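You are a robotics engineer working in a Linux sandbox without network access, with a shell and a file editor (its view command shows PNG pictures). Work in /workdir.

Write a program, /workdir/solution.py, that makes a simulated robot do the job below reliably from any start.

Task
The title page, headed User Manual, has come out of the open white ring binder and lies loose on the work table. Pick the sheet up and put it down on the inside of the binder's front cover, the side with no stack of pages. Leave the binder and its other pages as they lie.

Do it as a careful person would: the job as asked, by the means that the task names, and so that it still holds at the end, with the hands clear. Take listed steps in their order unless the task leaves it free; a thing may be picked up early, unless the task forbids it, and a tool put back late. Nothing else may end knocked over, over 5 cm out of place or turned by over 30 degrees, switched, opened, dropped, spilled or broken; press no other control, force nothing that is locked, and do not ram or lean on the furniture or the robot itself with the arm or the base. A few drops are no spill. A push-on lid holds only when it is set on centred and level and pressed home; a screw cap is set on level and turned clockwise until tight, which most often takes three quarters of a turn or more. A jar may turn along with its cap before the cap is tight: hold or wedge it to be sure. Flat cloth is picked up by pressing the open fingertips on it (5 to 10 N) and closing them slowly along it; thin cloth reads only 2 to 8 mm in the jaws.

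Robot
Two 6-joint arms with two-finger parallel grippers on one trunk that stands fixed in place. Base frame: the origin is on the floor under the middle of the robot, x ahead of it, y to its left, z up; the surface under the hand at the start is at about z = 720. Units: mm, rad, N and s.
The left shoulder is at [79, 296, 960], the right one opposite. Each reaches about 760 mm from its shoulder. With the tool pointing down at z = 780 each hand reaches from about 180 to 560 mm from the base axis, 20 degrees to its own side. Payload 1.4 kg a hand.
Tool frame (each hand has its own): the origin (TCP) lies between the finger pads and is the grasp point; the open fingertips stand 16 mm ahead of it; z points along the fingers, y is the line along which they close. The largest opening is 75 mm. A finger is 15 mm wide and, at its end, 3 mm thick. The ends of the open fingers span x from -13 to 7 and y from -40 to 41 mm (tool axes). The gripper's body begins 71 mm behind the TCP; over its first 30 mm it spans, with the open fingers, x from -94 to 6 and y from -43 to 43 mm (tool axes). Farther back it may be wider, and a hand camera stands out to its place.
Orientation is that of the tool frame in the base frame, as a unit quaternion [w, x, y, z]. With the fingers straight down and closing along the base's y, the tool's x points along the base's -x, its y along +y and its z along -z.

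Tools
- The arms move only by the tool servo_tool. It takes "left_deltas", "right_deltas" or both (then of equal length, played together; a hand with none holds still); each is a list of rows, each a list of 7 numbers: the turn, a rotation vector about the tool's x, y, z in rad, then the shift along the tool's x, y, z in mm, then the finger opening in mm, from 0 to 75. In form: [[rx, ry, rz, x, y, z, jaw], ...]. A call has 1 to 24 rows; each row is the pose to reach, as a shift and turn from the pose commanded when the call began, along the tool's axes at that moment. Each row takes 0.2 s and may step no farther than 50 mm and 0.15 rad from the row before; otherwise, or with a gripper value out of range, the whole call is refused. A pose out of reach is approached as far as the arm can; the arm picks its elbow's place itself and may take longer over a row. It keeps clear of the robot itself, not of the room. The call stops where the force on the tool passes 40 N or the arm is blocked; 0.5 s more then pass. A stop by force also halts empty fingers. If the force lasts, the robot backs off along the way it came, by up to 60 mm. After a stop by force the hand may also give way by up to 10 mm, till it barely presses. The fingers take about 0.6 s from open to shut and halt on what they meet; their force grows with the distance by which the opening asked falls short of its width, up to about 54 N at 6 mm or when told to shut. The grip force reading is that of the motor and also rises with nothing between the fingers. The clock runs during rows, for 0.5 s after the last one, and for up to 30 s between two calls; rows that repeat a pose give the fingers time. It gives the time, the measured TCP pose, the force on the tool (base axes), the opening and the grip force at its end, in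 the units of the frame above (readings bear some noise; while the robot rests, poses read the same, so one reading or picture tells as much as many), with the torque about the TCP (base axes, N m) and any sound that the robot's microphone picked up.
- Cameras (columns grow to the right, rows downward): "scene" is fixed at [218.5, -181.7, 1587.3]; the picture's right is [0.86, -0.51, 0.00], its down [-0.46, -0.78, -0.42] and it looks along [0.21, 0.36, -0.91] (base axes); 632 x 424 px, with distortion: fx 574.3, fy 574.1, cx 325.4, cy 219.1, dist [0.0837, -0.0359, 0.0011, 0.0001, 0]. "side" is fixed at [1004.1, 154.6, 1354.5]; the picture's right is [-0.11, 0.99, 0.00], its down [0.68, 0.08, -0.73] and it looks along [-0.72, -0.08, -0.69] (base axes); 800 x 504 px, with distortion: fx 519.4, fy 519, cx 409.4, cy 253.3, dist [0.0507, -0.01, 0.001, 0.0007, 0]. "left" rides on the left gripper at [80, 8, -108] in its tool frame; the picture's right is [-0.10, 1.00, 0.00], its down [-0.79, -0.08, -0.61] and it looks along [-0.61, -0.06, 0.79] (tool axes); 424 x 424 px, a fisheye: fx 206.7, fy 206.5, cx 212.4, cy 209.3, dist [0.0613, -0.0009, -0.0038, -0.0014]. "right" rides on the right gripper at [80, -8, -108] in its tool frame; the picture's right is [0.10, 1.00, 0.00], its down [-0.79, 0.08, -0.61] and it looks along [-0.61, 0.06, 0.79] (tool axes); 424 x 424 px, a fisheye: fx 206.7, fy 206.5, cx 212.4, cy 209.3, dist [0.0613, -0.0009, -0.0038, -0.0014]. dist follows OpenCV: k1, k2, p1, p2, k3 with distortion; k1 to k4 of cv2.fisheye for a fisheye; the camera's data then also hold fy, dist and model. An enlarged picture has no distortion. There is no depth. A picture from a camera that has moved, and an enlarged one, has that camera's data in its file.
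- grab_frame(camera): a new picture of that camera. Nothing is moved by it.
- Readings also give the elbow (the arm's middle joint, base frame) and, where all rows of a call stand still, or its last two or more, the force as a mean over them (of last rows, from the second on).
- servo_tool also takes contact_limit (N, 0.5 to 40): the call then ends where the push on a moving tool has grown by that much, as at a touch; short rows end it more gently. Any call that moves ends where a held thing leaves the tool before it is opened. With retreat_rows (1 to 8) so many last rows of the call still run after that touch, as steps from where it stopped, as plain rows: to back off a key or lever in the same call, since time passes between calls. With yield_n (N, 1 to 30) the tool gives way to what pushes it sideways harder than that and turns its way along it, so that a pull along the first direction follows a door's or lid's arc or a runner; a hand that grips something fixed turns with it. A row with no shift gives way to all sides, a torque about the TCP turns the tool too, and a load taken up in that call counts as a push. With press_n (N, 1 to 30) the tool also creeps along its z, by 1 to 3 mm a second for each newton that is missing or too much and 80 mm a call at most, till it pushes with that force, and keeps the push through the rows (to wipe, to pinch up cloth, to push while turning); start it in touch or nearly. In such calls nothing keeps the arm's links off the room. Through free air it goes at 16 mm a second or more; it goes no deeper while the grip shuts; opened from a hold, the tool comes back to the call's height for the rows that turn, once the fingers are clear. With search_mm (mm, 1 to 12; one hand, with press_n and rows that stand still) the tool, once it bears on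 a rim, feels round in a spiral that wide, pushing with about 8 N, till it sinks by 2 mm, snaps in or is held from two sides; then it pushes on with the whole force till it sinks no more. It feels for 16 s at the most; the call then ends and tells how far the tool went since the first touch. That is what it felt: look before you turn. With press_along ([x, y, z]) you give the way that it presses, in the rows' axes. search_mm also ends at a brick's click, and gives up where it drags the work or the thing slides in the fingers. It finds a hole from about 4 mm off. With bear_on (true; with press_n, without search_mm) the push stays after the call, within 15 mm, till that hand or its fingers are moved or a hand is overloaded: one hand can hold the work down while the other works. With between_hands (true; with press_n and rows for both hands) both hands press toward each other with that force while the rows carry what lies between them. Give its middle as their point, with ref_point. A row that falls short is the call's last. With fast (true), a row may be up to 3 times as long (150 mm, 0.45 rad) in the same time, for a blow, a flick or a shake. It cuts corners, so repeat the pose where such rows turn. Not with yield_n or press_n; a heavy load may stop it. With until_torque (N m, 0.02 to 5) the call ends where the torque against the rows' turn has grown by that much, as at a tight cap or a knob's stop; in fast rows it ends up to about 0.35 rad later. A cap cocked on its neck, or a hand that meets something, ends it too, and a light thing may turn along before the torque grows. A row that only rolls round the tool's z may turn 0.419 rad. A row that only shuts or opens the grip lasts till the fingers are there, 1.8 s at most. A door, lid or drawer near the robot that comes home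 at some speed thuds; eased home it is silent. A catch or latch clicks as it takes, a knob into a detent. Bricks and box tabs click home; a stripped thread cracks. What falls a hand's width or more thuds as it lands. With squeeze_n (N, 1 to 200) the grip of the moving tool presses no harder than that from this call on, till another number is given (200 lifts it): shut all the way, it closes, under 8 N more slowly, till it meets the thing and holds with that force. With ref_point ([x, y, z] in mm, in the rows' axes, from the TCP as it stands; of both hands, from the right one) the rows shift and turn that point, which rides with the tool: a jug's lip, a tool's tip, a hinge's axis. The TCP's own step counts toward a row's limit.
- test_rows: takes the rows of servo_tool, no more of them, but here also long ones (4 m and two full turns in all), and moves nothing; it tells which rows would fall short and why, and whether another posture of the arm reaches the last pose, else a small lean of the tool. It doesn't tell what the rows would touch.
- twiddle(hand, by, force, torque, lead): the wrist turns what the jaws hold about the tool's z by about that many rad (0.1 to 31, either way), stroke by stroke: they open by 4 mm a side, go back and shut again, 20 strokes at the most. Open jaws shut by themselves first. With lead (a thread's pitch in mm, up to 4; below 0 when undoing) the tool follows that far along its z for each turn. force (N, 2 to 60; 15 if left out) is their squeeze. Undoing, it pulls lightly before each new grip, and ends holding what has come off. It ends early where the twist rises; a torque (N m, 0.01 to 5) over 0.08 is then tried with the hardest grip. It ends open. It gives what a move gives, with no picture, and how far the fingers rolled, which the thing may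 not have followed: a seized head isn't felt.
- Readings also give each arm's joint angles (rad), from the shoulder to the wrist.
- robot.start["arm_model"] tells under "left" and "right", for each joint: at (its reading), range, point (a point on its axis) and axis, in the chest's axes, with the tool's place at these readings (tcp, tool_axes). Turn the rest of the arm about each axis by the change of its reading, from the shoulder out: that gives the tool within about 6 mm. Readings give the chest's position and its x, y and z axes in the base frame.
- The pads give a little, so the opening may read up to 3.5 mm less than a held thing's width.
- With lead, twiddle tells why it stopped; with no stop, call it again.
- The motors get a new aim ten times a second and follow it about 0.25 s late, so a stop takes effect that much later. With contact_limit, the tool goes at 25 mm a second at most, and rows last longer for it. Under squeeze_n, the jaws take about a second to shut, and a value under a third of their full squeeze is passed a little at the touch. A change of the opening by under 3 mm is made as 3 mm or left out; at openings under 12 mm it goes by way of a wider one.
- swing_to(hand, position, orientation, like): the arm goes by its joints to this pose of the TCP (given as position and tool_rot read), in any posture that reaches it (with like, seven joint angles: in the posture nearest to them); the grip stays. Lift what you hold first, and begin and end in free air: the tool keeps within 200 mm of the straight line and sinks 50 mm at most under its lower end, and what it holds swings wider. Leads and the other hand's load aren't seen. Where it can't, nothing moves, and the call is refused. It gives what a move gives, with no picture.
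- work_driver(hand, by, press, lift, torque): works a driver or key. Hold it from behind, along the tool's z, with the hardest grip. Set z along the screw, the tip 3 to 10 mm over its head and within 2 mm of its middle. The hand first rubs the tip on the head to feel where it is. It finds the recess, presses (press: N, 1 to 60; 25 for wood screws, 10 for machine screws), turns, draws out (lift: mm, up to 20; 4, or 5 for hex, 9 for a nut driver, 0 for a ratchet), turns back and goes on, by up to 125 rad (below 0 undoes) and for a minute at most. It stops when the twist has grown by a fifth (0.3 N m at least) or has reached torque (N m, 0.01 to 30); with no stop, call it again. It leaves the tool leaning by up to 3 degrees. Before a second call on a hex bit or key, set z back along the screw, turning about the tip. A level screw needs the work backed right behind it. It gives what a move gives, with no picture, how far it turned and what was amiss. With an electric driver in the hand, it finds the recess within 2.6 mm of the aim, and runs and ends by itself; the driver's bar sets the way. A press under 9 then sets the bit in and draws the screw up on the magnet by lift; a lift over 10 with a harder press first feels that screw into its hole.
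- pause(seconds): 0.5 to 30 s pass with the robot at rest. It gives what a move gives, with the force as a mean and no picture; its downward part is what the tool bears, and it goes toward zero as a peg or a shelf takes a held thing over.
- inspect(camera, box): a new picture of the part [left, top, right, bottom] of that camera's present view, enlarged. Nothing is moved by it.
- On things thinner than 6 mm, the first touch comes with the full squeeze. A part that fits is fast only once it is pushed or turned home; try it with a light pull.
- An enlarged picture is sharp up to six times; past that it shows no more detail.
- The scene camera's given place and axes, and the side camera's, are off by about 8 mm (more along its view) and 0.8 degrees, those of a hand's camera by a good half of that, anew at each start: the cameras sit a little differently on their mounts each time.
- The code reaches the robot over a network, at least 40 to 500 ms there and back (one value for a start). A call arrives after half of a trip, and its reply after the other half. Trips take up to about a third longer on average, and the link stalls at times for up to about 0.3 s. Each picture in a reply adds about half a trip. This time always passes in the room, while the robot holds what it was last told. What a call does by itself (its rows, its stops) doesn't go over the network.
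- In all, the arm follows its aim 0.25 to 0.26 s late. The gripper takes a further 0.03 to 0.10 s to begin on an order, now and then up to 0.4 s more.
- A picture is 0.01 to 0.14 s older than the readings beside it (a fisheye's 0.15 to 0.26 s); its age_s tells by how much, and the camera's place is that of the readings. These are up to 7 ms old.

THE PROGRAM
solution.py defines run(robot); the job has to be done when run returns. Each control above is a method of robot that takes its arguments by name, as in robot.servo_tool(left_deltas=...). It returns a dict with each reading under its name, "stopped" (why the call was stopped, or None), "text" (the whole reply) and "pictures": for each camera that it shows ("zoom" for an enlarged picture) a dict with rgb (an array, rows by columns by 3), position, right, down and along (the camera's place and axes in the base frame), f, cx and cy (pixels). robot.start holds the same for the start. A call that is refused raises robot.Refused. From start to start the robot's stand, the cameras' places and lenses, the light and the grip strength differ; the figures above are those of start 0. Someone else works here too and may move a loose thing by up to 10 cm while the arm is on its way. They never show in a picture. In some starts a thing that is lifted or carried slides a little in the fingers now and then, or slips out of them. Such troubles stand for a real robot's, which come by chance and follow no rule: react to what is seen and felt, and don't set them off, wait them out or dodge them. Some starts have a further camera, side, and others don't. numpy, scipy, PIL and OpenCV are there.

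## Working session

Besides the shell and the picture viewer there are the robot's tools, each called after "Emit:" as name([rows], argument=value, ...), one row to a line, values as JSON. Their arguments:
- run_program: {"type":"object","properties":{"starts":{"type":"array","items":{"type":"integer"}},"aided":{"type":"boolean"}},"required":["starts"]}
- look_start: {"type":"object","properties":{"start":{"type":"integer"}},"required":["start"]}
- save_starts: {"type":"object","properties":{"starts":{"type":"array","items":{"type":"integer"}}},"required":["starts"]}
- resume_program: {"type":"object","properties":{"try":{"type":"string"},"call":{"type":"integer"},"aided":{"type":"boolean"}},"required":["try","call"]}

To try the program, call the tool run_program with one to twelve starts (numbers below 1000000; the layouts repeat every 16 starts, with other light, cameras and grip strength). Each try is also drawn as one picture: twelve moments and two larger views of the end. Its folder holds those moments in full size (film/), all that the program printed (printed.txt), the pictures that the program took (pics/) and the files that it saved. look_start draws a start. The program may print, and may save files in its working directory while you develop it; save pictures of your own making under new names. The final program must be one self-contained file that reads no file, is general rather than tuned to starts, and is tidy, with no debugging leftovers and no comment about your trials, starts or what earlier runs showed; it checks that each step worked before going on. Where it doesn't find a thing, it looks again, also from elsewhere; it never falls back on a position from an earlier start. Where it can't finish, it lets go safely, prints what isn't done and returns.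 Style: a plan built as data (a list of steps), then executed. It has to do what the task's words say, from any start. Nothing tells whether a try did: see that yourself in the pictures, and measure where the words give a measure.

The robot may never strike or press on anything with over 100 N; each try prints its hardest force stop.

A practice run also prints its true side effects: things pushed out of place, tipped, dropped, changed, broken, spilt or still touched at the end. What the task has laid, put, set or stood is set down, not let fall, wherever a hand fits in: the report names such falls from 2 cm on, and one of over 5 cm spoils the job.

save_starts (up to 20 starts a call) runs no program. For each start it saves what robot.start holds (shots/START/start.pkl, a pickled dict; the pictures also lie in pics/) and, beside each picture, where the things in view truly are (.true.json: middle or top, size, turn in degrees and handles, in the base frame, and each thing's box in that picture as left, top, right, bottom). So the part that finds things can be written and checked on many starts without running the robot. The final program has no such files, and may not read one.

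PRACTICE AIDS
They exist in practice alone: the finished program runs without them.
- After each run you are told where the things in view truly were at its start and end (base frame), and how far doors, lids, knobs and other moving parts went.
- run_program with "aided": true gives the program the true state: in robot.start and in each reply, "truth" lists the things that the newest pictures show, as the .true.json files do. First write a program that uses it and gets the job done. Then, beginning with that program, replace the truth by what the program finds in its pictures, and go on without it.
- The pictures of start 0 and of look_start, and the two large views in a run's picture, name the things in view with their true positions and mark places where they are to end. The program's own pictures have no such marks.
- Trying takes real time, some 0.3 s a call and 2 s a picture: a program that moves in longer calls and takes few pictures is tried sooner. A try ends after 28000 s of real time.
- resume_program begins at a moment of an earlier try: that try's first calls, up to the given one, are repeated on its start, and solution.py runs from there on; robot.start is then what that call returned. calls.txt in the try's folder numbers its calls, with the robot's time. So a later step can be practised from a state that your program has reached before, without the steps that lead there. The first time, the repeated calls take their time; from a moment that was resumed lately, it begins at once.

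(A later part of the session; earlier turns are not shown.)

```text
truly, at the start (base frame, mm): user manual page middle [651.0, 168.0, 720.0], its own corners [[502.0, 253.0, 720.0], [524.0, 38.0, 720.0], [801.0, 67.0, 720.0], [779.0, 282.0, 720.0]], 100% lying open; open front cover of the binder top [288.0, 118.0, 723.0], turned 96.0 degrees; binder ring half middle [301.0, -17.0, 743.0], turned to -0.0 degrees (shut 0.0, open 20.0); binder ring half middle [299.0, 4.0, 743.0], turned to -0.0 degrees (shut 0.0, open 20.0); important information page middle [309.0, -108.0, 727.0], its own corners [[161.0, -21.0, 732.0], [181.0, -236.0, 725.0], [458.0, -211.0, 725.0], [439.0, 4.0, 732.0]], 100% lying open; setting up page middle [311.0, -108.0, 726.0], its own corners [[162.0, -22.0, 731.0], [183.0, -237.0, 725.0], [461.0, -209.0, 725.0], [440.0, 6.0, 731.0]], 100% lying open; service record page middle [309.0, -107.0, 725.0], its own corners [[161.0, -21.0, 731.0], [181.0, -235.0, 724.0], [459.0, -210.0, 724.0], [439.0, 5.0, 730.0]], 100% lying open; spare parts page middle [311.0, -107.0, 725.0], its own corners [[162.0, -22.0, 730.0], [184.0, -237.0, 724.0], [462.0, -208.0, 724.0], [440.0, 6.0, 730.0]], 100% lying open; fault log page middle [309.0, -107.0, 725.0], its own corners [[161.0, -21.0, 729.0], [181.0, -235.0, 724.0], [459.0, -210.0, 724.0], [439.0, 5.0, 729.0]], 100% lying open; warranty page middle [310.0, -107.0, 724.0], its own corners [[162.0, -21.0, 729.0], [182.0, -236.0, 723.0], [460.0, -209.0, 723.0], [439.0, 6.0, 729.0]], 100% lying open; ring binder middle [300.0, -7.0, 724.0], turned 96.0 degrees; binder back cover middle [314.0, -149.0, 721.0], turned to 0.0 degrees (shut 97.0, open 0.0); ring lever middle [447.0, 8.0, 731.0], turned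 to -0.0 degrees (shut 0.0, open 40.0); ring lever middle [154.0, -21.0, 731.0], turned to -0.0 degrees (shut 0.0, open 40.0); binder front cover middle [287.0, 136.0, 721.0], turned to 0.0 degrees (shut 97.0, open 0.0); ballpoint pen middle [588.0, -205.0, 725.0], turned 41.0 degrees
truly, at the end (base frame, mm): user manual page middle [289.0, 138.0, 723.0], its own corners [[143.0, 228.0, 723.0], [159.0, 13.0, 723.0], [437.0, 33.0, 723.0], [421.0, 249.0, 723.0]], 100% lying open; open front cover of the binder top [288.0, 118.0, 723.0], turned 96.0 degrees; binder front cover middle [287.0, 136.0, 721.0], turned to 0.0 degrees (shut 97.0, open 0.0); eraser middle [450.0, -550.0, 726.0], turned 90.0 degrees; binder back cover middle [314.0, -149.0, 721.0], turned to 0.0 degrees (shut 97.0, open 0.0); binder ring half middle [299.0, 4.0, 743.0], turned to -0.0 degrees (shut 0.0, open 20.0); important information page middle [309.0, -108.0, 727.0], its own corners [[161.0, -21.0, 732.0], [181.0, -236.0, 726.0], [458.0, -211.0, 725.0], [439.0, 4.0, 732.0]], 100% lying open; setting up page middle [311.0, -108.0, 726.0], its own corners [[162.0, -22.0, 731.0], [183.0, -237.0, 725.0], [461.0, -209.0, 725.0], [440.0, 6.0, 732.0]], 100% lying open; spare parts page middle [311.0, -107.0, 725.0], its own corners [[162.0, -22.0, 730.0], [184.0, -237.0, 724.0], [462.0, -208.0, 724.0], [440.0, 6.0, 730.0]], 100% lying open; warranty page middle [310.0, -107.0, 724.0], its own corners [[162.0, -21.0, 729.0], [182.0, -236.0, 723.0], [460.0, -209.0, 723.0], [439.0, 6.0, 729.0]], 100% lying open; binder ring half middle [301.0, -17.0, 743.0], turned to -0.0 degrees (shut 0.0, open 20.0); ring binder middle [300.0, -7.0, 724.0], turned 96.0 degrees; ring lever middle [447.0, 8.0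, 731.0], turned to -0.0 degrees (shut 0.0, open 40.0); highlighter middle [605.0, -550.0, 728.0], turned 90.0 degrees
truly, parts that move: binder ring half turns from 0 (shut) to 20 (open) degrees: -0 at the start, -0 to -0 on the way, -0 at the end; binder ring half turns from 0 (shut) to 20 (open) degrees: -0 at the start, -0 to -0 on the way, -0 at the end; binder back cover turns from 97 (shut) to 0 (open) degrees: 0 at the start, 0 to 0 on the way, 0 at the end; ring lever turns from 0 (shut) to 40 (open) degrees: -0 at the start, -0 to -0 on the way, -0 at the end; ring lever turns from 0 (shut) to 40 (open) degrees: -0 at the start, -0 to -0 on the way, -0 at the end; binder front cover turns from 97 (shut) to 0 (open) degrees: 0 at the start, 0 to 0 on the way, 0 at the end; ring lever turns from 0 (shut) to 40 (open) degrees: -0 at the start, -0 to -0 on the way, -0 at the end; pen button slides from 0 (shut) to 6 (open) mm: -0 at the start, -0 to -0 on the way, -0 at the end
The title page lies on the inside of the front cover.

start 80653: the program ran to its end; ended at 164 s after 78 calls; force stops 0; side effects: none; picture: runs/024_start80653/film.png
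truly, at the start (base frame, mm): user manual page middle [701.0, 218.0, 720.0], its own corners [[552.0, 303.0, 720.0], [574.0, 88.0, 720.0], [851.0, 117.0, 720.0], [829.0, 332.0, 720.0]], 100% lying open; open front cover of the binder top [338.0, 168.0, 723.0], turned 96.0 degrees; binder ring half middle [351.0, 33.0, 743.0], turned to -0.0 degrees (shut 0.0, open 20.0); binder ring half middle [349.0, 54.0, 743.0], turned to -0.0 degrees (shut 0.0, open 20.0); ring lever middle [204.0, 29.0, 731.0], turned to -0.0 degrees (shut 0.0, open 40.0); ring binder middle [350.0, 43.0, 724.0], turned 96.0 degrees; important information page middle [359.0, -58.0, 727.0], its own corners [[211.0, 29.0, 732.0], [231.0, -186.0, 725.0], [508.0, -161.0, 725.0], [489.0, 54.0, 732.0]], 100% lying open; service record page middle [359.0, -57.0, 725.0], its own corners [[211.0, 29.0, 731.0], [231.0, -185.0, 724.0], [509.0, -160.0, 724.0], [489.0, 55.0, 730.0]], 100% lying open; setting up page middle [361.0, -58.0, 726.0], its own corners [[212.0, 28.0, 731.0], [233.0, -187.0, 725.0], [511.0, -159.0, 725.0], [490.0, 56.0, 731.0]], 100% lying open; daily checks page middle [360.0, -57.0, 726.0], its own corners [[212.0, 28.0, 731.0], [233.0, -186.0, 724.0], [510.0, -159.0, 724.0], [490.0, 55.0, 731.0]], 100% lying open; fault log page middle [359.0, -57.0, 725.0], its own corners [[211.0, 29.0, 729.0], [231.0, -185.0, 724.0], [509.0, -160.0, 724.0], [489.0, 55.0, 729.0]], 100% lying open; spare parts page middle [361.0, -57.0, 725.0], its own corners [[212.0, 28.0, 730.0], [234.0, -187.0, 724.0], [512.0, -158.0, 724.0], [490.0, 56.0, 730.0]], 100% lying open; binder back cover middle [364.0, -99.0, 721.0], turned to 0.0 degrees (shut 97.0, open 0.0); binder front cover middle [337.0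, 186.0, 721.0], turned to 0.0 degrees (shut 97.0, open 0.0); ring lever middle [497.0, 58.0, 731.0], turned to -0.0 degrees (shut 0.0, open 40.0); ballpoint pen middle [638.0, -155.0, 725.0], turned 41.0 degrees
truly, at the end (base frame, mm): user manual page middle [337.0, 187.0, 723.0], its own corners [[189.0, 274.0, 723.0], [209.0, 59.0, 724.0], [487.0, 85.0, 723.0], [467.0, 300.0, 723.0]], 100% lying open; open front cover of the binder top [338.0, 168.0, 723.0], turned 96.0 degrees; binder front cover middle [337.0, 186.0, 721.0], turned to 0.0 degrees (shut 97.0, open 0.0); binder ring half middle [349.0, 54.0, 743.0], turned to -0.0 degrees (shut 0.0, open 20.0); eraser middle [500.0, -500.0, 726.0], turned 90.0 degrees; binder ring half middle [351.0, 33.0, 743.0], turned to -0.0 degrees (shut 0.0, open 20.0); ring binder middle [350.0, 44.0, 724.0], turned 96.0 degrees; ring lever middle [497.0, 58.0, 731.0], turned to -0.0 degrees (shut 0.0, open 40.0); ring lever middle [204.0, 29.0, 731.0], turned to -0.0 degrees (shut 0.0, open 40.0); binder back cover middle [364.0, -99.0, 721.0], turned to 0.0 degrees (shut 97.0, open 0.0); important information page middle [359.0, -58.0, 727.0], its own corners [[211.0, 29.0, 732.0], [231.0, -186.0, 726.0], [508.0, -161.0, 725.0], [489.0, 54.0, 732.0]], 100% lying open; setting up page middle [361.0, -58.0, 726.0], its own corners [[212.0, 28.0, 731.0], [233.0, -187.0, 725.0], [511.0, -159.0, 725.0], [490.0, 56.0, 732.0]], 100% lying open; service record page middle [359.0, -57.0, 726.0], its own corners [[211.0, 30.0, 731.0], [231.0, -185.0, 724.0], [509.0, -160.0, 724.0], [489.0, 55.0, 730.0]], 100% lying open; spare parts page middle [361.0, -57.0, 725.0], its own corners [[212.0, 28.0, 730.0], [234.0, -187.0, 724.0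], [512.0, -158.0, 724.0], [490.0, 57.0, 730.0]], 100% lying open
truly, parts that move: binder ring half turns from 0 (shut) to 20 (open) degrees: -0 at the start, -0 to -0 on the way, -0 at the end; binder ring half turns from 0 (shut) to 20 (open) degrees: -0 at the start, -0 to -0 on the way, -0 at the end; ring lever turns from 0 (shut) to 40 (open) degrees: -0 at the start, -0 to -0 on the way, -0 at the end; binder back cover turns from 97 (shut) to 0 (open) degrees: 0 at the start, 0 to 0 on the way, 0 at the end; binder front cover turns from 97 (shut) to 0 (open) degrees: 0 at the start, 0 to 0 on the way, 0 at the end; ring lever turns from 0 (shut) to 40 (open) degrees: -0 at the start, -0 to -0 on the way, -0 at the end; pen button slides from 0 (shut) to 6 (open) mm: -0 at the start, -0 to -0 on the way, -0 at the end; ring lever turns from 0 (shut) to 40 (open) degrees: -0 at the start, -0 to -0 on the way, -0 at the end
The title page lies on the inside of the front cover.
```

```bash
cd /workdir && ls runs/024_start2206/film | tail -5 && python - <<'EOF'
import glob
from PIL import Image, ImageDraw
ds=sorted(glob.glob('runs/024_start*'),key=lambda d:int(d.split('start')[1]))
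W,H=400,260
M=Image.new('RGB',(W*4,H*3))
for i,d in enumerate(ds):
    im=Image.open(d+'/film.png')
    w,h=im.size
    t=im.crop((w*3//4,400,w,600)).resize((W,H),Image.LANCZOS)
    ImageDraw.Draw(t).text((300,4),d.split('start')[1],fill='yellow')
    M.paste(t,(W*(i%4),H*(i//4)))
M.save('ends024.png')
EOF
```

```text
07_90s.png
08_106s.png
09_122s.png
10_137s.png
11_146s.png
```

View /workdir/ends024.png

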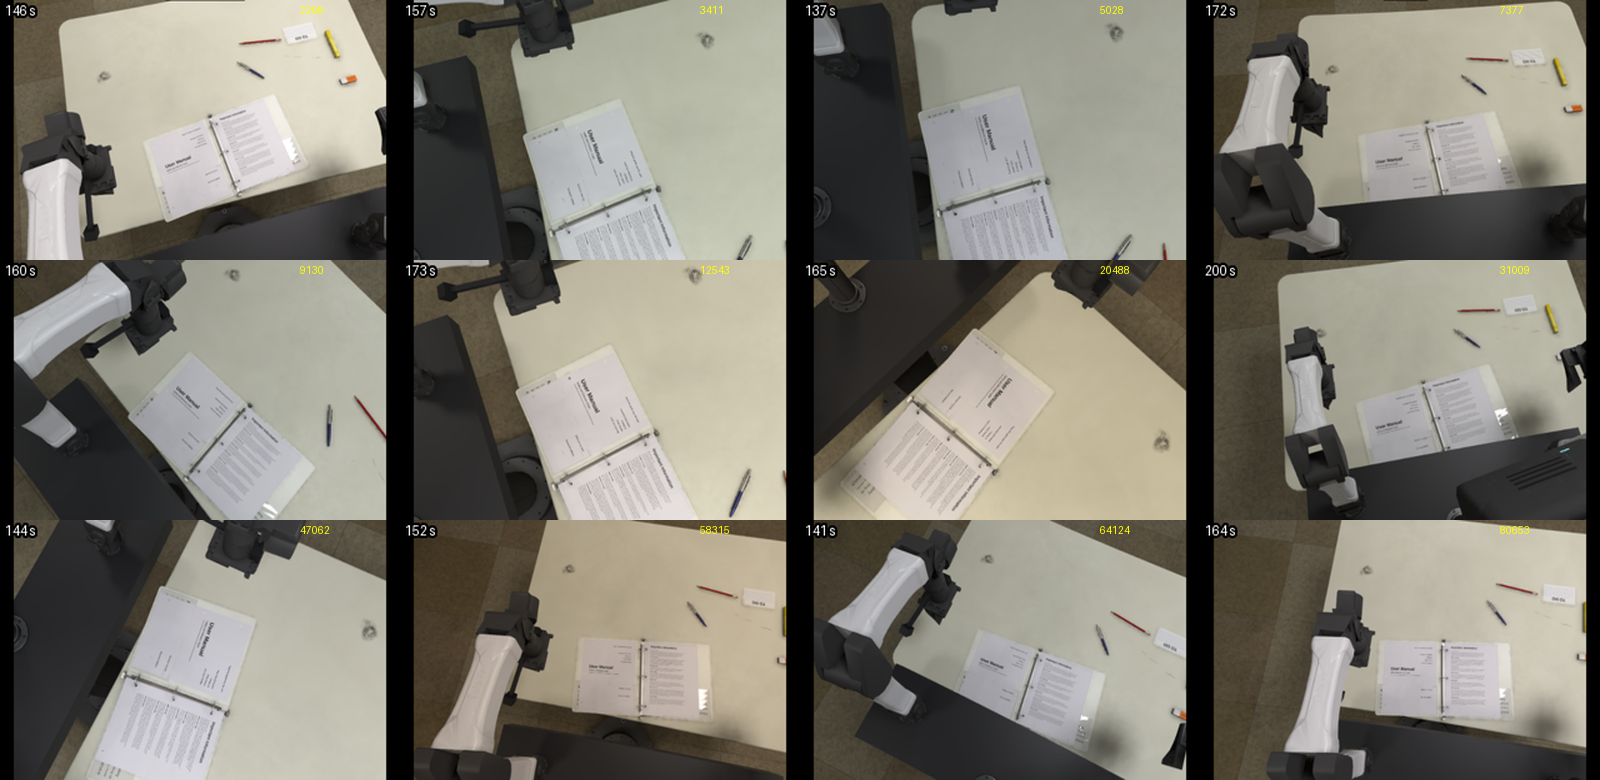

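View /workdir/runs/024_start31009/film.png

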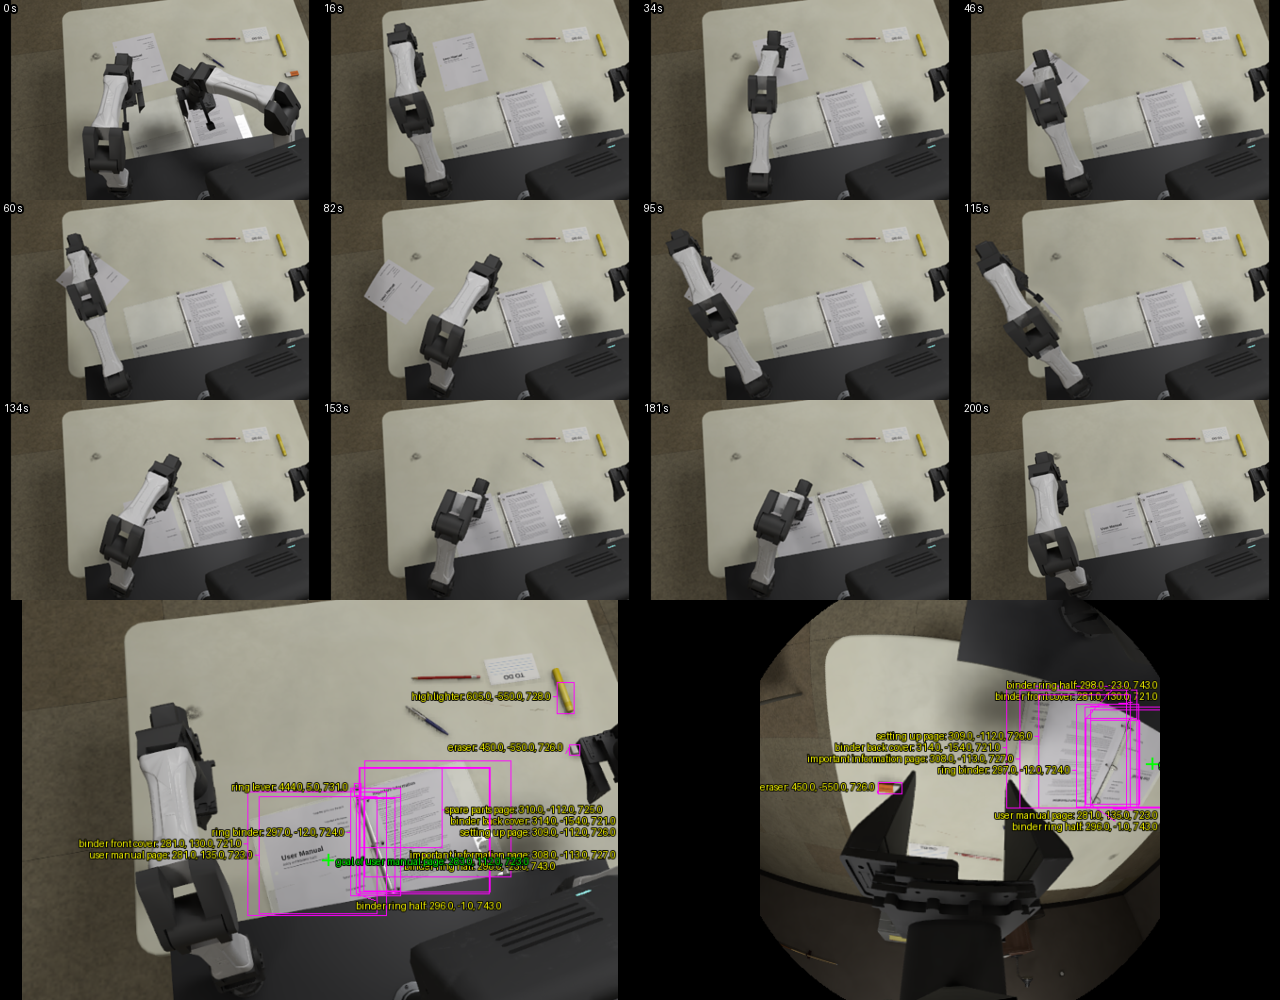

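Emit:
run_program(starts=[111213,204817,333338,415926,535897,602214,718281,777001,845107,901234,958003,999124])

```text
start 111213: the program ran to its end; ended at 159 s after 81 calls; force stops 0; side effects: none; picture: runs/025_start111213/film.png
truly, at the start (base frame, mm): user manual page middle [701.0, 218.0, 720.0], its own corners [[552.0, 303.0, 720.0], [574.0, 88.0, 720.0], [851.0, 117.0, 720.0], [829.0, 332.0, 720.0]], 100% lying open; open front cover of the binder top [338.0, 168.0, 723.0], turned 96.0 degrees; binder ring half middle [351.0, 33.0, 743.0], turned to -0.0 degrees (shut 0.0, open 20.0); ring lever middle [204.0, 29.0, 731.0], turned to -0.0 degrees (shut 0.0, open 40.0); binder ring half middle [349.0, 54.0, 743.0], turned to -0.0 degrees (shut 0.0, open 20.0); important information page middle [359.0, -58.0, 727.0], its own corners [[211.0, 29.0, 732.0], [231.0, -186.0, 725.0], [509.0, -161.0, 725.0], [489.0, 54.0, 732.0]], 100% lying open; setting up page middle [361.0, -57.0, 726.0], its own corners [[212.0, 28.0, 731.0], [233.0, -187.0, 725.0], [511.0, -159.0, 725.0], [490.0, 56.0, 731.0]], 100% lying open; spare parts page middle [361.0, -57.0, 725.0], its own corners [[212.0, 28.0, 730.0], [234.0, -187.0, 724.0], [512.0, -158.0, 724.0], [490.0, 57.0, 730.0]], 100% lying open; binder back cover middle [364.0, -99.0, 721.0], turned to 0.0 degrees (shut 97.0, open 0.0); ring binder middle [350.0, 44.0, 724.0], turned 96.0 degrees; binder front cover middle [337.0, 186.0, 721.0], turned to 0.0 degrees (shut 97.0, open 0.0); ring lever middle [497.0, 58.0, 731.0], turned to -0.0 degrees (shut 0.0, open 40.0); ballpoint pen middle [638.0, -155.0, 725.0], turned 41.0 degrees
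truly, at the end (base frame, mm): user manual page middle [338.0, 186.0, 723.0], its own corners [[188.0, 269.0, 723.0], [213.0, 55.0, 723.0], [490.0, 87.0, 723.0], [465.0, 302.0, 723.0]], 100% lying open; open front cover of the binder top [338.0, 168.0, 723.0], turned 96.0 degrees; binder front cover middle [337.0, 186.0, 721.0], turned to 0.0 degrees (shut 97.0, open 0.0); binder ring half middle [349.0, 54.0, 743.0], turned to -0.0 degrees (shut 0.0, open 20.0); eraser middle [500.0, -500.0, 726.0], turned 90.0 degrees; binder ring half middle [351.0, 33.0, 743.0], turned to -0.0 degrees (shut 0.0, open 20.0); ring binder middle [350.0, 44.0, 724.0], turned 96.0 degrees; ring lever middle [497.0, 58.0, 731.0], turned to -0.0 degrees (shut 0.0, open 40.0); ring lever middle [204.0, 29.0, 731.0], turned to -0.0 degrees (shut 0.0, open 40.0); binder back cover middle [364.0, -99.0, 721.0], turned to 0.0 degrees (shut 97.0, open 0.0); important information page middle [359.0, -58.0, 727.0], its own corners [[211.0, 29.0, 732.0], [231.0, -186.0, 726.0], [508.0, -161.0, 725.0], [489.0, 54.0, 732.0]], 100% lying open; setting up page middle [361.0, -57.0, 726.0], its own corners [[212.0, 28.0, 731.0], [233.0, -187.0, 725.0], [511.0, -159.0, 725.0], [490.0, 56.0, 732.0]], 100% lying open; service record page middle [359.0, -57.0, 726.0], its own corners [[211.0, 30.0, 731.0], [231.0, -185.0, 724.0], [509.0, -160.0, 724.0], [489.0, 55.0, 730.0]], 100% lying open; spare parts page middle [361.0, -57.0, 725.0], its own corners [[212.0, 28.0, 730.0], [234.0, -187.0, 724.0], [512.0, -158.0, 724.0], [490.0, 57.0, 730.0]], 100% lying open
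truly, parts that move: binder ring half turns from 0 (shut) to 20 (open) degrees: -0 at the start, -0 to -0 on the way, -0 at the end; ring lever turns from 0 (shut) to 40 (open) degrees: -0 at the start, -0 to -0 on the way, -0 at the end; binder ring half turns from 0 (shut) to 20 (open) degrees: -0 at the start, -0 to -0 on the way, -0 at the end; binder back cover turns from 97 (shut) to 0 (open) degrees: 0 at the start, 0 to 0 on the way, 0 at the end; binder front cover turns from 97 (shut) to 0 (open) degrees: 0 at the start, 0 to 0 on the way, 0 at the end; ring lever turns from 0 (shut) to 40 (open) degrees: -0 at the start, -0 to -0 on the way, -0 at the end; ring lever turns from 0 (shut) to 40 (open) degrees: -0 at the start, -0 to -0 on the way, -0 at the end; binder ring half turns from 0 (shut) to 20 (open) degrees: -0 at the start, -0 to -0 on the way, -0 at the end
The title page lies on the inside of the front cover.

start 204817: the program ran to its end; ended at 218 s after 135 calls; force stops 0; side effects: none; picture: runs/025_start204817/film.png
truly, at the start (base frame, mm): user manual page middle [651.0, 168.0, 720.0], its own corners [[502.0, 253.0, 720.0], [524.0, 38.0, 720.0], [801.0, 67.0, 720.0], [779.0, 282.0, 720.0]], 100% lying open; open front cover of the binder top [288.0, 118.0, 723.0], turned 96.0 degrees; binder ring half middle [301.0, -17.0, 743.0], turned to -0.0 degrees (shut 0.0, open 20.0); binder ring half middle [299.0, 4.0, 743.0], turned to -0.0 degrees (shut 0.0, open 20.0); important information page middle [309.0, -108.0, 727.0], its own corners [[161.0, -21.0, 732.0], [181.0, -236.0, 725.0], [458.0, -211.0, 725.0], [439.0, 4.0, 732.0]], 100% lying open; setting up page middle [311.0, -108.0, 726.0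], its own corners [[162.0, -22.0, 731.0], [183.0, -237.0, 725.0], [461.0, -209.0, 725.0], [440.0, 6.0, 731.0]], 100% lying open; daily checks page middle [310.0, -107.0, 726.0], its own corners [[162.0, -22.0, 731.0], [183.0, -236.0, 724.0], [460.0, -209.0, 724.0], [440.0, 5.0, 731.0]], 100% lying open; service record page middle [309.0, -107.0, 725.0], its own corners [[161.0, -21.0, 731.0], [181.0, -235.0, 724.0], [459.0, -210.0, 724.0], [439.0, 5.0, 730.0]], 100% lying open; spare parts page middle [311.0, -107.0, 725.0], its own corners [[162.0, -22.0, 730.0], [184.0, -237.0, 724.0], [462.0, -208.0, 724.0], [440.0, 6.0, 730.0]], 100% lying open; fault log page middle [309.0, -107.0, 725.0], its own corners [[161.0, -21.0, 729.0], [181.0, -235.0, 724.0], [459.0, -210.0, 724.0], [439.0, 5.0, 729.0]], 100% lying open; warranty page middle [310.0, -107.0, 724.0], its own corners [[162.0, -21.0, 729.0], [182.0, -236.0, 723.0], [460.0, -209.0, 723.0], [439.0, 6.0, 729.0]], 100% lying open; ring binder middle [300.0, -7.0, 724.0], turned 96.0 degrees; binder back cover middle [314.0, -149.0, 721.0], turned to 0.0 degrees (shut 97.0, open 0.0); binder front cover middle [287.0, 136.0, 721.0], turned to 0.0 degrees (shut 97.0, open 0.0); ring lever middle [447.0, 8.0, 731.0], turned to -0.0 degrees (shut 0.0, open 40.0); ring lever middle [154.0, -21.0, 731.0], turned to -0.0 degrees (shut 0.0, open 40.0)
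truly, at the end (base frame, mm): user manual page middle [280.0, 136.0, 723.0], its own corners [[133.0, 224.0, 723.0], [150.0, 9.0, 723.0], [428.0, 31.0, 723.0], [411.0, 247.0, 723.0]], 100% lying open; open front cover of the binder top [282.0, 114.0, 723.0], turned 96.0 degrees; binder front cover middle [280.0, 132.0, 721.0], turned to 0.0 degrees (shut 97.0, open 0.0); eraser middle [450.0, -550.0, 726.0], turned 90.0 degrees; binder back cover middle [312.0, -153.0, 721.0], turned to 0.0 degrees (shut 97.0, open 0.0); important information page middle [307.0, -111.0, 727.0], its own corners [[158.0, -26.0, 731.0], [180.0, -241.0, 726.0], [457.0, -212.0, 725.0], [435.0, 3.0, 731.0]], 100% lying open; setting up page middle [308.0, -111.0, 726.0], its own corners [[158.0, -27.0, 730.0], [183.0, -242.0, 725.0], [460.0, -210.0, 725.0], [435.0, 4.0, 731.0]], 100% lying open; daily checks page middle [308.0, -111.0, 726.0], its own corners [[158.0, -27.0, 730.0], [182.0, -241.0, 724.0], [459.0, -210.0, 724.0], [435.0, 4.0, 730.0]], 100% lying open; service record page middle [307.0, -111.0, 725.0], its own corners [[158.0, -26.0, 730.0], [180.0, -241.0, 724.0], [458.0, -211.0, 724.0], [435.0, 3.0, 730.0]], 100% lying open; spare parts page middle [309.0, -110.0, 725.0], its own corners [[158.0, -28.0, 729.0], [184.0, -242.0, 724.0], [461.0, -209.0, 724.0], [435.0, 5.0, 730.0]], 100% lying open; warranty page middle [307.0, -111.0, 724.0], its own corners [[158.0, -27.0, 729.0], [182.0, -242.0, 723.0], [459.0, -210.0, 723.0], [435.0, 4.0, 729.0]], 100% lying open; binder ring half middle [295.0, 0.0, 743.0], turned to -0.0 degrees (shut 0.0, open 20.0); ring lever middle [443.0, 6.0, 731.0], turned to -0.0 degrees (shut 0.0, open 40.0); binder ring half middle [297.0,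 -21.0, 743.0], turned to -0.0 degrees (shut 0.0, open 20.0); ring binder middle [296.0, -11.0, 724.0], turned 96.0 degrees; highlighter middle [605.0, -550.0, 728.0], turned 90.0 degrees
truly, parts that move: binder ring half turns from 0 (shut) to 20 (open) degrees: -0 at the start, -0 to -0 on the way, -0 at the end; binder ring half turns from 0 (shut) to 20 (open) degrees: -0 at the start, -0 to -0 on the way, -0 at the end; binder back cover turns from 97 (shut) to 0 (open) degrees: 0 at the start, 0 to 0 on the way, 0 at the end; binder front cover turns from 97 (shut) to 0 (open) degrees: 0 at the start, 0 to 0 on the way, 0 at the end; ring lever turns from 0 (shut) to 40 (open) degrees: -0 at the start, -0 to -0 on the way, -0 at the end; ring lever turns from 0 (shut) to 40 (open) degrees: -0 at the start, -0 to -0 on the way, -0 at the end; ring lever turns from 0 (shut) to 40 (open) degrees: -0 at the start, -0 to -0 on the way, -0 at the end; pen button slides from 0 (shut) to 6 (open) mm: -0 at the start, -0 to -0 on the way, -0 at the end
The title page lies on the inside of the front cover.

start 333338: the program ran to its end; ended at 168 s after 78 calls; force stops 0; side effects: none; picture: runs/025_start333338/film.png
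truly, at the start (base frame, mm): user manual page middle [701.0, 218.0, 720.0], its own corners [[552.0, 303.0, 720.0], [574.0, 88.0, 720.0], [851.0, 117.0, 720.0], [829.0, 332.0, 720.0]], 100% lying open; open front cover of the binder top [338.0, 168.0, 723.0], turned 96.0 degrees; binder ring half middle [351.0, 33.0, 743.0], turned to -0.0 degrees (shut 0.0, open 20.0); binder ring half middle [349.0, 54.0, 743.0], turned to -0.0 degrees (shut 0.0, open 20.0); ring lever middle [204.0, 29.0, 731.0], turned to -0.0 degrees (shut 0.0, open 40.0); ring binder middle [350.0, 44.0, 724.0], turned 96.0 degrees; important information page middle [359.0, -58.0, 727.0], its own corners [[211.0, 29.0, 732.0], [231.0, -186.0, 725.0], [509.0, -161.0, 725.0], [489.0, 54.0, 732.0]], 100% lying open; setting up page middle [361.0, -57.0, 726.0], its own corners [[212.0, 28.0, 731.0], [233.0, -187.0, 725.0], [511.0, -159.0, 725.0], [490.0, 56.0, 731.0]], 100% lying open; fault log page middle [359.0, -57.0, 725.0], its own corners [[211.0, 30.0, 729.0], [231.0, -185.0, 724.0], [509.0, -160.0, 724.0], [489.0, 55.0, 729.0]], 100% lying open; spare parts page middle [361.0, -57.0, 725.0], its own corners [[212.0, 28.0, 730.0], [234.0, -187.0, 724.0], [512.0, -158.0, 724.0], [490.0, 57.0, 730.0]], 100% lying open; binder back cover middle [364.0, -99.0, 721.0], turned to 0.0 degrees (shut 97.0, open 0.0); binder front cover middle [337.0, 186.0, 721.0], turned to 0.0 degrees (shut 97.0, open 0.0); ring lever middle [497.0, 58.0, 731.0], turned to -0.0 degrees (shut 0.0, open 40.0); ballpoint pen middle [638.0, -155.0, 725.0], turned 41.0 degrees
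truly, at the end (base frame, mm): user manual page middle [337.0, 190.0, 723.0], its own corners [[187.0, 275.0, 723.0], [210.0, 60.0, 723.0], [488.0, 89.0, 723.0], [465.0, 304.0, 723.0]], 100% lying open; open front cover of the binder top [338.0, 168.0, 723.0], turned 96.0 degrees; binder front cover middle [337.0, 186.0, 721.0], turned to 0.0 degrees (shut 97.0, open 0.0); binder ring half middle [349.0, 54.0, 743.0], turned to -0.0 degrees (shut 0.0, open 20.0); eraser middle [500.0, -500.0, 726.0], turned 90.0 degrees; binder ring half middle [351.0, 33.0, 743.0], turned to -0.0 degrees (shut 0.0, open 20.0); ring binder middle [350.0, 44.0, 724.0], turned 96.0 degrees; ring lever middle [497.0, 58.0, 731.0], turned to -0.0 degrees (shut 0.0, open 40.0); ring lever middle [204.0, 29.0, 731.0], turned to -0.0 degrees (shut 0.0, open 40.0); binder back cover middle [364.0, -99.0, 721.0], turned to 0.0 degrees (shut 97.0, open 0.0)
truly, parts that move: binder ring half turns from 0 (shut) to 20 (open) degrees: -0 at the start, -0 to -0 on the way, -0 at the end; binder ring half turns from 0 (shut) to 20 (open) degrees: -0 at the start, -0 to -0 on the way, -0 at the end; ring lever turns from 0 (shut) to 40 (open) degrees: -0 at the start, -0 to -0 on the way, -0 at the end; binder back cover turns from 97 (shut) to 0 (open) degrees: 0 at the start, 0 to 0 on the way, 0 at the end; binder front cover turns from 97 (shut) to 0 (open) degrees: 0 at the start, 0 to 0 on the way, 0 at the end; ring lever turns from 0 (shut) to 40 (open) degrees: -0 at the start, -0 to -0 on the way, -0 at the end; ring lever turns from 0 (shut) to 40 (open) degrees: -0 at the start, -0 to -0 on the way, -0 at the end; binder ring half turns from 0 (shut) to 20 (open) degrees: -0 at the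 start, -0 to -0 on the way, -0 at the end
The title page lies on the inside of the front cover.

start 415926: the program ran to its end; ended at 144 s after 79 calls; force stops 0; side effects: none; picture: runs/025_start415926/film.png
truly, at the start (base frame, mm): user manual page middle [701.0, 218.0, 720.0], its own corners [[552.0, 303.0, 720.0], [574.0, 88.0, 720.0], [851.0, 117.0, 720.0], [829.0, 332.0, 720.0]], 100% lying open; open front cover of the binder top [338.0, 168.0, 723.0], turned 96.0 degrees; important information page middle [359.0, -58.0, 727.0], its own corners [[211.0, 29.0, 732.0], [231.0, -186.0, 725.0], [509.0, -161.0, 725.0], [489.0, 54.0, 732.0]], 100% lying open; setting up page middle [361.0, -57.0, 726.0], its own corners [[212.0, 28.0, 731.0], [233.0, -187.0, 725.0], [511.0, -159.0, 725.0], [490.0, 56.0, 731.0]], 100% lying open; daily checks page middle [360.0, -57.0, 726.0], its own corners [[212.0, 29.0, 731.0], [233.0, -186.0, 724.0], [510.0, -159.0, 724.0], [490.0, 56.0, 731.0]], 100% lying open; service record page middle [359.0, -57.0, 725.0], its own corners [[211.0, 30.0, 731.0], [231.0, -185.0, 724.0], [509.0, -160.0, 724.0], [489.0, 55.0, 730.0]], 100% lying open; spare parts page middle [361.0, -57.0, 725.0], its own corners [[212.0, 28.0, 730.0], [234.0, -187.0, 724.0], [512.0, -158.0, 724.0], [490.0, 57.0, 730.0]], 100% lying open; fault log page middle [359.0, -57.0, 725.0], its own corners [[211.0, 30.0, 729.0], [231.0, -185.0, 724.0], [509.0, -160.0, 724.0], [489.0, 55.0, 729.0]], 100% lying open; warranty page middle [360.0, -57.0, 724.0], its own corners [[212.0, 29.0, 729.0], [232.0, -186.0, 723.0], [510.0, -159.0, 723.0], [489.0, 56.0, 729.0]], 100% lying open; binder ring half middle [351.0, 33.0, 743.0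], turned to -0.0 degrees (shut 0.0, open 20.0); binder back cover middle [364.0, -99.0, 721.0], turned to 0.0 degrees (shut 97.0, open 0.0); binder ring half middle [349.0, 54.0, 743.0], turned to -0.0 degrees (shut 0.0, open 20.0); ring binder middle [350.0, 44.0, 724.0], turned 96.0 degrees; ring lever middle [204.0, 29.0, 731.0], turned to -0.0 degrees (shut 0.0, open 40.0); ring lever middle [497.0, 58.0, 731.0], turned to -0.0 degrees (shut 0.0, open 40.0); binder front cover middle [337.0, 186.0, 721.0], turned to 0.0 degrees (shut 97.0, open 0.0)
truly, at the end (base frame, mm): user manual page middle [338.0, 188.0, 723.0], its own corners [[190.0, 275.0, 723.0], [210.0, 60.0, 723.0], [487.0, 85.0, 723.0], [468.0, 300.0, 723.0]], 100% lying open; open front cover of the binder top [338.0, 168.0, 723.0], turned 96.0 degrees; binder front cover middle [337.0, 186.0, 721.0], turned to 0.0 degrees (shut 97.0, open 0.0); binder ring half middle [349.0, 54.0, 743.0], turned to -0.0 degrees (shut 0.0, open 20.0); eraser middle [500.0, -500.0, 726.0], turned 90.0 degrees; binder ring half middle [351.0, 33.0, 743.0], turned to -0.0 degrees (shut 0.0, open 20.0); ring binder middle [350.0, 44.0, 724.0], turned 96.0 degrees; ring lever middle [497.0, 58.0, 731.0], turned to -0.0 degrees (shut 0.0, open 40.0); ring lever middle [204.0, 29.0, 731.0], turned to -0.0 degrees (shut 0.0, open 40.0); binder back cover middle [364.0, -99.0, 721.0], turned to 0.0 degrees (shut 97.0, open 0.0)
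truly, parts that move: binder ring half turns from 0 (shut) to 20 (open) degrees: -0 at the start, -0 to -0 on the way, -0 at the end; binder back cover turns from 97 (shut) to 0 (open) degrees: 0 at the start, 0 to 0 on the way, 0 at the end; binder ring half turns from 0 (shut) to 20 (open) degrees: -0 at the start, -0 to -0 on the way, -0 at the end; ring lever turns from 0 (shut) to 40 (open) degrees: -0 at the start, -0 to -0 on the way, -0 at the end; ring lever turns from 0 (shut) to 40 (open) degrees: -0 at the start, -0 to -0 on the way, -0 at the end; binder front cover turns from 97 (shut) to 0 (open) degrees: 0 at the start, 0 to 0 on the way, 0 at the end; ring lever turns from 0 (shut) to 40 (open) degrees: -0 at the start, -0 to -0 on the way, -0 at the end; pen button slides from 0 (shut) to 6 (open) mm: -0 at the start, -0 to -0 on the way, -0 at the end
The title page lies on the inside of the front cover.

start 535897: the program ran to its end; ended at 145 s after 95 calls; force stops 0; side effects: none; picture: runs/025_start535897/film.png
truly, at the start (base frame, mm): user manual page middle [651.0, 168.0, 720.0], its own corners [[502.0, 253.0, 720.0], [524.0, 38.0, 720.0], [801.0, 67.0, 720.0], [779.0, 282.0, 720.0]], 100% lying open; open front cover of the binder top [288.0, 118.0, 723.0], turned 96.0 degrees; binder ring half middle [301.0, -17.0, 743.0], turned to -0.0 degrees (shut 0.0, open 20.0); binder ring half middle [299.0, 4.0, 743.0], turned to -0.0 degrees (shut 0.0, open 20.0); ring binder middle [300.0, -7.0, 724.0], turned 96.0 degrees; important information page middle [309.0, -108.0, 727.0], its own corners [[161.0, -21.0, 732.0], [181.0, -236.0, 725.0], [458.0, -211.0, 725.0], [439.0, 4.0, 732.0]], 100% lying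 open; setting up page middle [311.0, -108.0, 726.0], its own corners [[162.0, -22.0, 731.0], [183.0, -237.0, 725.0], [461.0, -209.0, 725.0], [440.0, 6.0, 731.0]], 100% lying open; service record page middle [309.0, -107.0, 725.0], its own corners [[161.0, -21.0, 731.0], [181.0, -235.0, 724.0], [459.0, -210.0, 724.0], [439.0, 5.0, 730.0]], 100% lying open; spare parts page middle [311.0, -107.0, 725.0], its own corners [[162.0, -22.0, 730.0], [184.0, -237.0, 724.0], [462.0, -208.0, 724.0], [440.0, 6.0, 730.0]], 100% lying open; fault log page middle [309.0, -107.0, 725.0], its own corners [[161.0, -21.0, 729.0], [181.0, -235.0, 724.0], [459.0, -210.0, 724.0], [439.0, 5.0, 729.0]], 100% lying open; ring lever middle [154.0, -21.0, 731.0], turned to -0.0 degrees (shut 0.0, open 40.0); binder back cover middle [314.0, -149.0, 721.0], turned to 0.0 degrees (shut 97.0, open 0.0); binder front cover middle [287.0, 136.0, 721.0], turned to 0.0 degrees (shut 97.0, open 0.0); ring lever middle [447.0, 8.0, 731.0], turned to -0.0 degrees (shut 0.0, open 40.0); ballpoint pen middle [588.0, -205.0, 725.0], turned 41.0 degrees
truly, at the end (base frame, mm): user manual page middle [290.0, 136.0, 723.0], its own corners [[142.0, 223.0, 723.0], [162.0, 8.0, 723.0], [440.0, 33.0, 723.0], [420.0, 248.0, 723.0]], 100% lying open; open front cover of the binder top [288.0, 118.0, 723.0], turned 96.0 degrees; binder front cover middle [287.0, 136.0, 721.0], turned to 0.0 degrees (shut 97.0, open 0.0); eraser middle [450.0, -550.0, 726.0], turned 90.0 degrees; binder back cover middle [314.0, -149.0, 721.0], turned to 0.0 degrees (shut 97.0, open 0.0); important information page middle [309.0, -108.0, 727.0], its own corners [[161.0, -21.0, 732.0], [181.0, -236.0, 726.0], [458.0, -211.0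, 725.0], [439.0, 4.0, 732.0]], 100% lying open; setting up page middle [311.0, -108.0, 726.0], its own corners [[162.0, -22.0, 731.0], [183.0, -237.0, 725.0], [461.0, -209.0, 725.0], [440.0, 6.0, 732.0]], 100% lying open; service record page middle [309.0, -107.0, 726.0], its own corners [[161.0, -20.0, 731.0], [181.0, -235.0, 724.0], [459.0, -210.0, 724.0], [439.0, 5.0, 730.0]], 100% lying open; spare parts page middle [311.0, -107.0, 725.0], its own corners [[162.0, -22.0, 730.0], [184.0, -237.0, 724.0], [462.0, -208.0, 724.0], [440.0, 7.0, 730.0]], 100% lying open; binder ring half middle [299.0, 4.0, 743.0], turned to -0.0 degrees (shut 0.0, open 20.0); binder ring half middle [301.0, -17.0, 743.0], turned to -0.0 degrees (shut 0.0, open 20.0); ring binder middle [300.0, -6.0, 724.0], turned 96.0 degrees; ring lever middle [447.0, 8.0, 731.0], turned to -0.0 degrees (shut 0.0, open 40.0); highlighter middle [605.0, -550.0, 728.0], turned 90.0 degrees
truly, parts that move: binder ring half turns from 0 (shut) to 20 (open) degrees: -0 at the start, -0 to -0 on the way, -0 at the end; binder ring half turns from 0 (shut) to 20 (open) degrees: -0 at the start, -0 to -0 on the way, -0 at the end; ring lever turns from 0 (shut) to 40 (open) degrees: -0 at the start, -0 to -0 on the way, -0 at the end; binder back cover turns from 97 (shut) to 0 (open) degrees: 0 at the start, 0 to 0 on the way, 0 at the end; binder front cover turns from 97 (shut) to 0 (open) degrees: 0 at the start, 0 to 0 on the way, 0 at the end; ring lever turns from 0 (shut) to 40 (open) degrees: -0 at the start, -0 to -0 on the way, -0 at the end; pen button slides from 0 (shut) to 6 (open) mm: -0 at the start, -0 to -0 on the way, -0 at the end; ring lever turns from 0 (shut) to 40 (open) degrees: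 -0 at the start, -0 to -0 on the way, -0 at the end
The title page lies on the inside of the front cover.

start 602214: the program ran to its end; ended at 168 s after 80 calls; force stops 0; side effects: none; picture: runs/025_start602214/film.png
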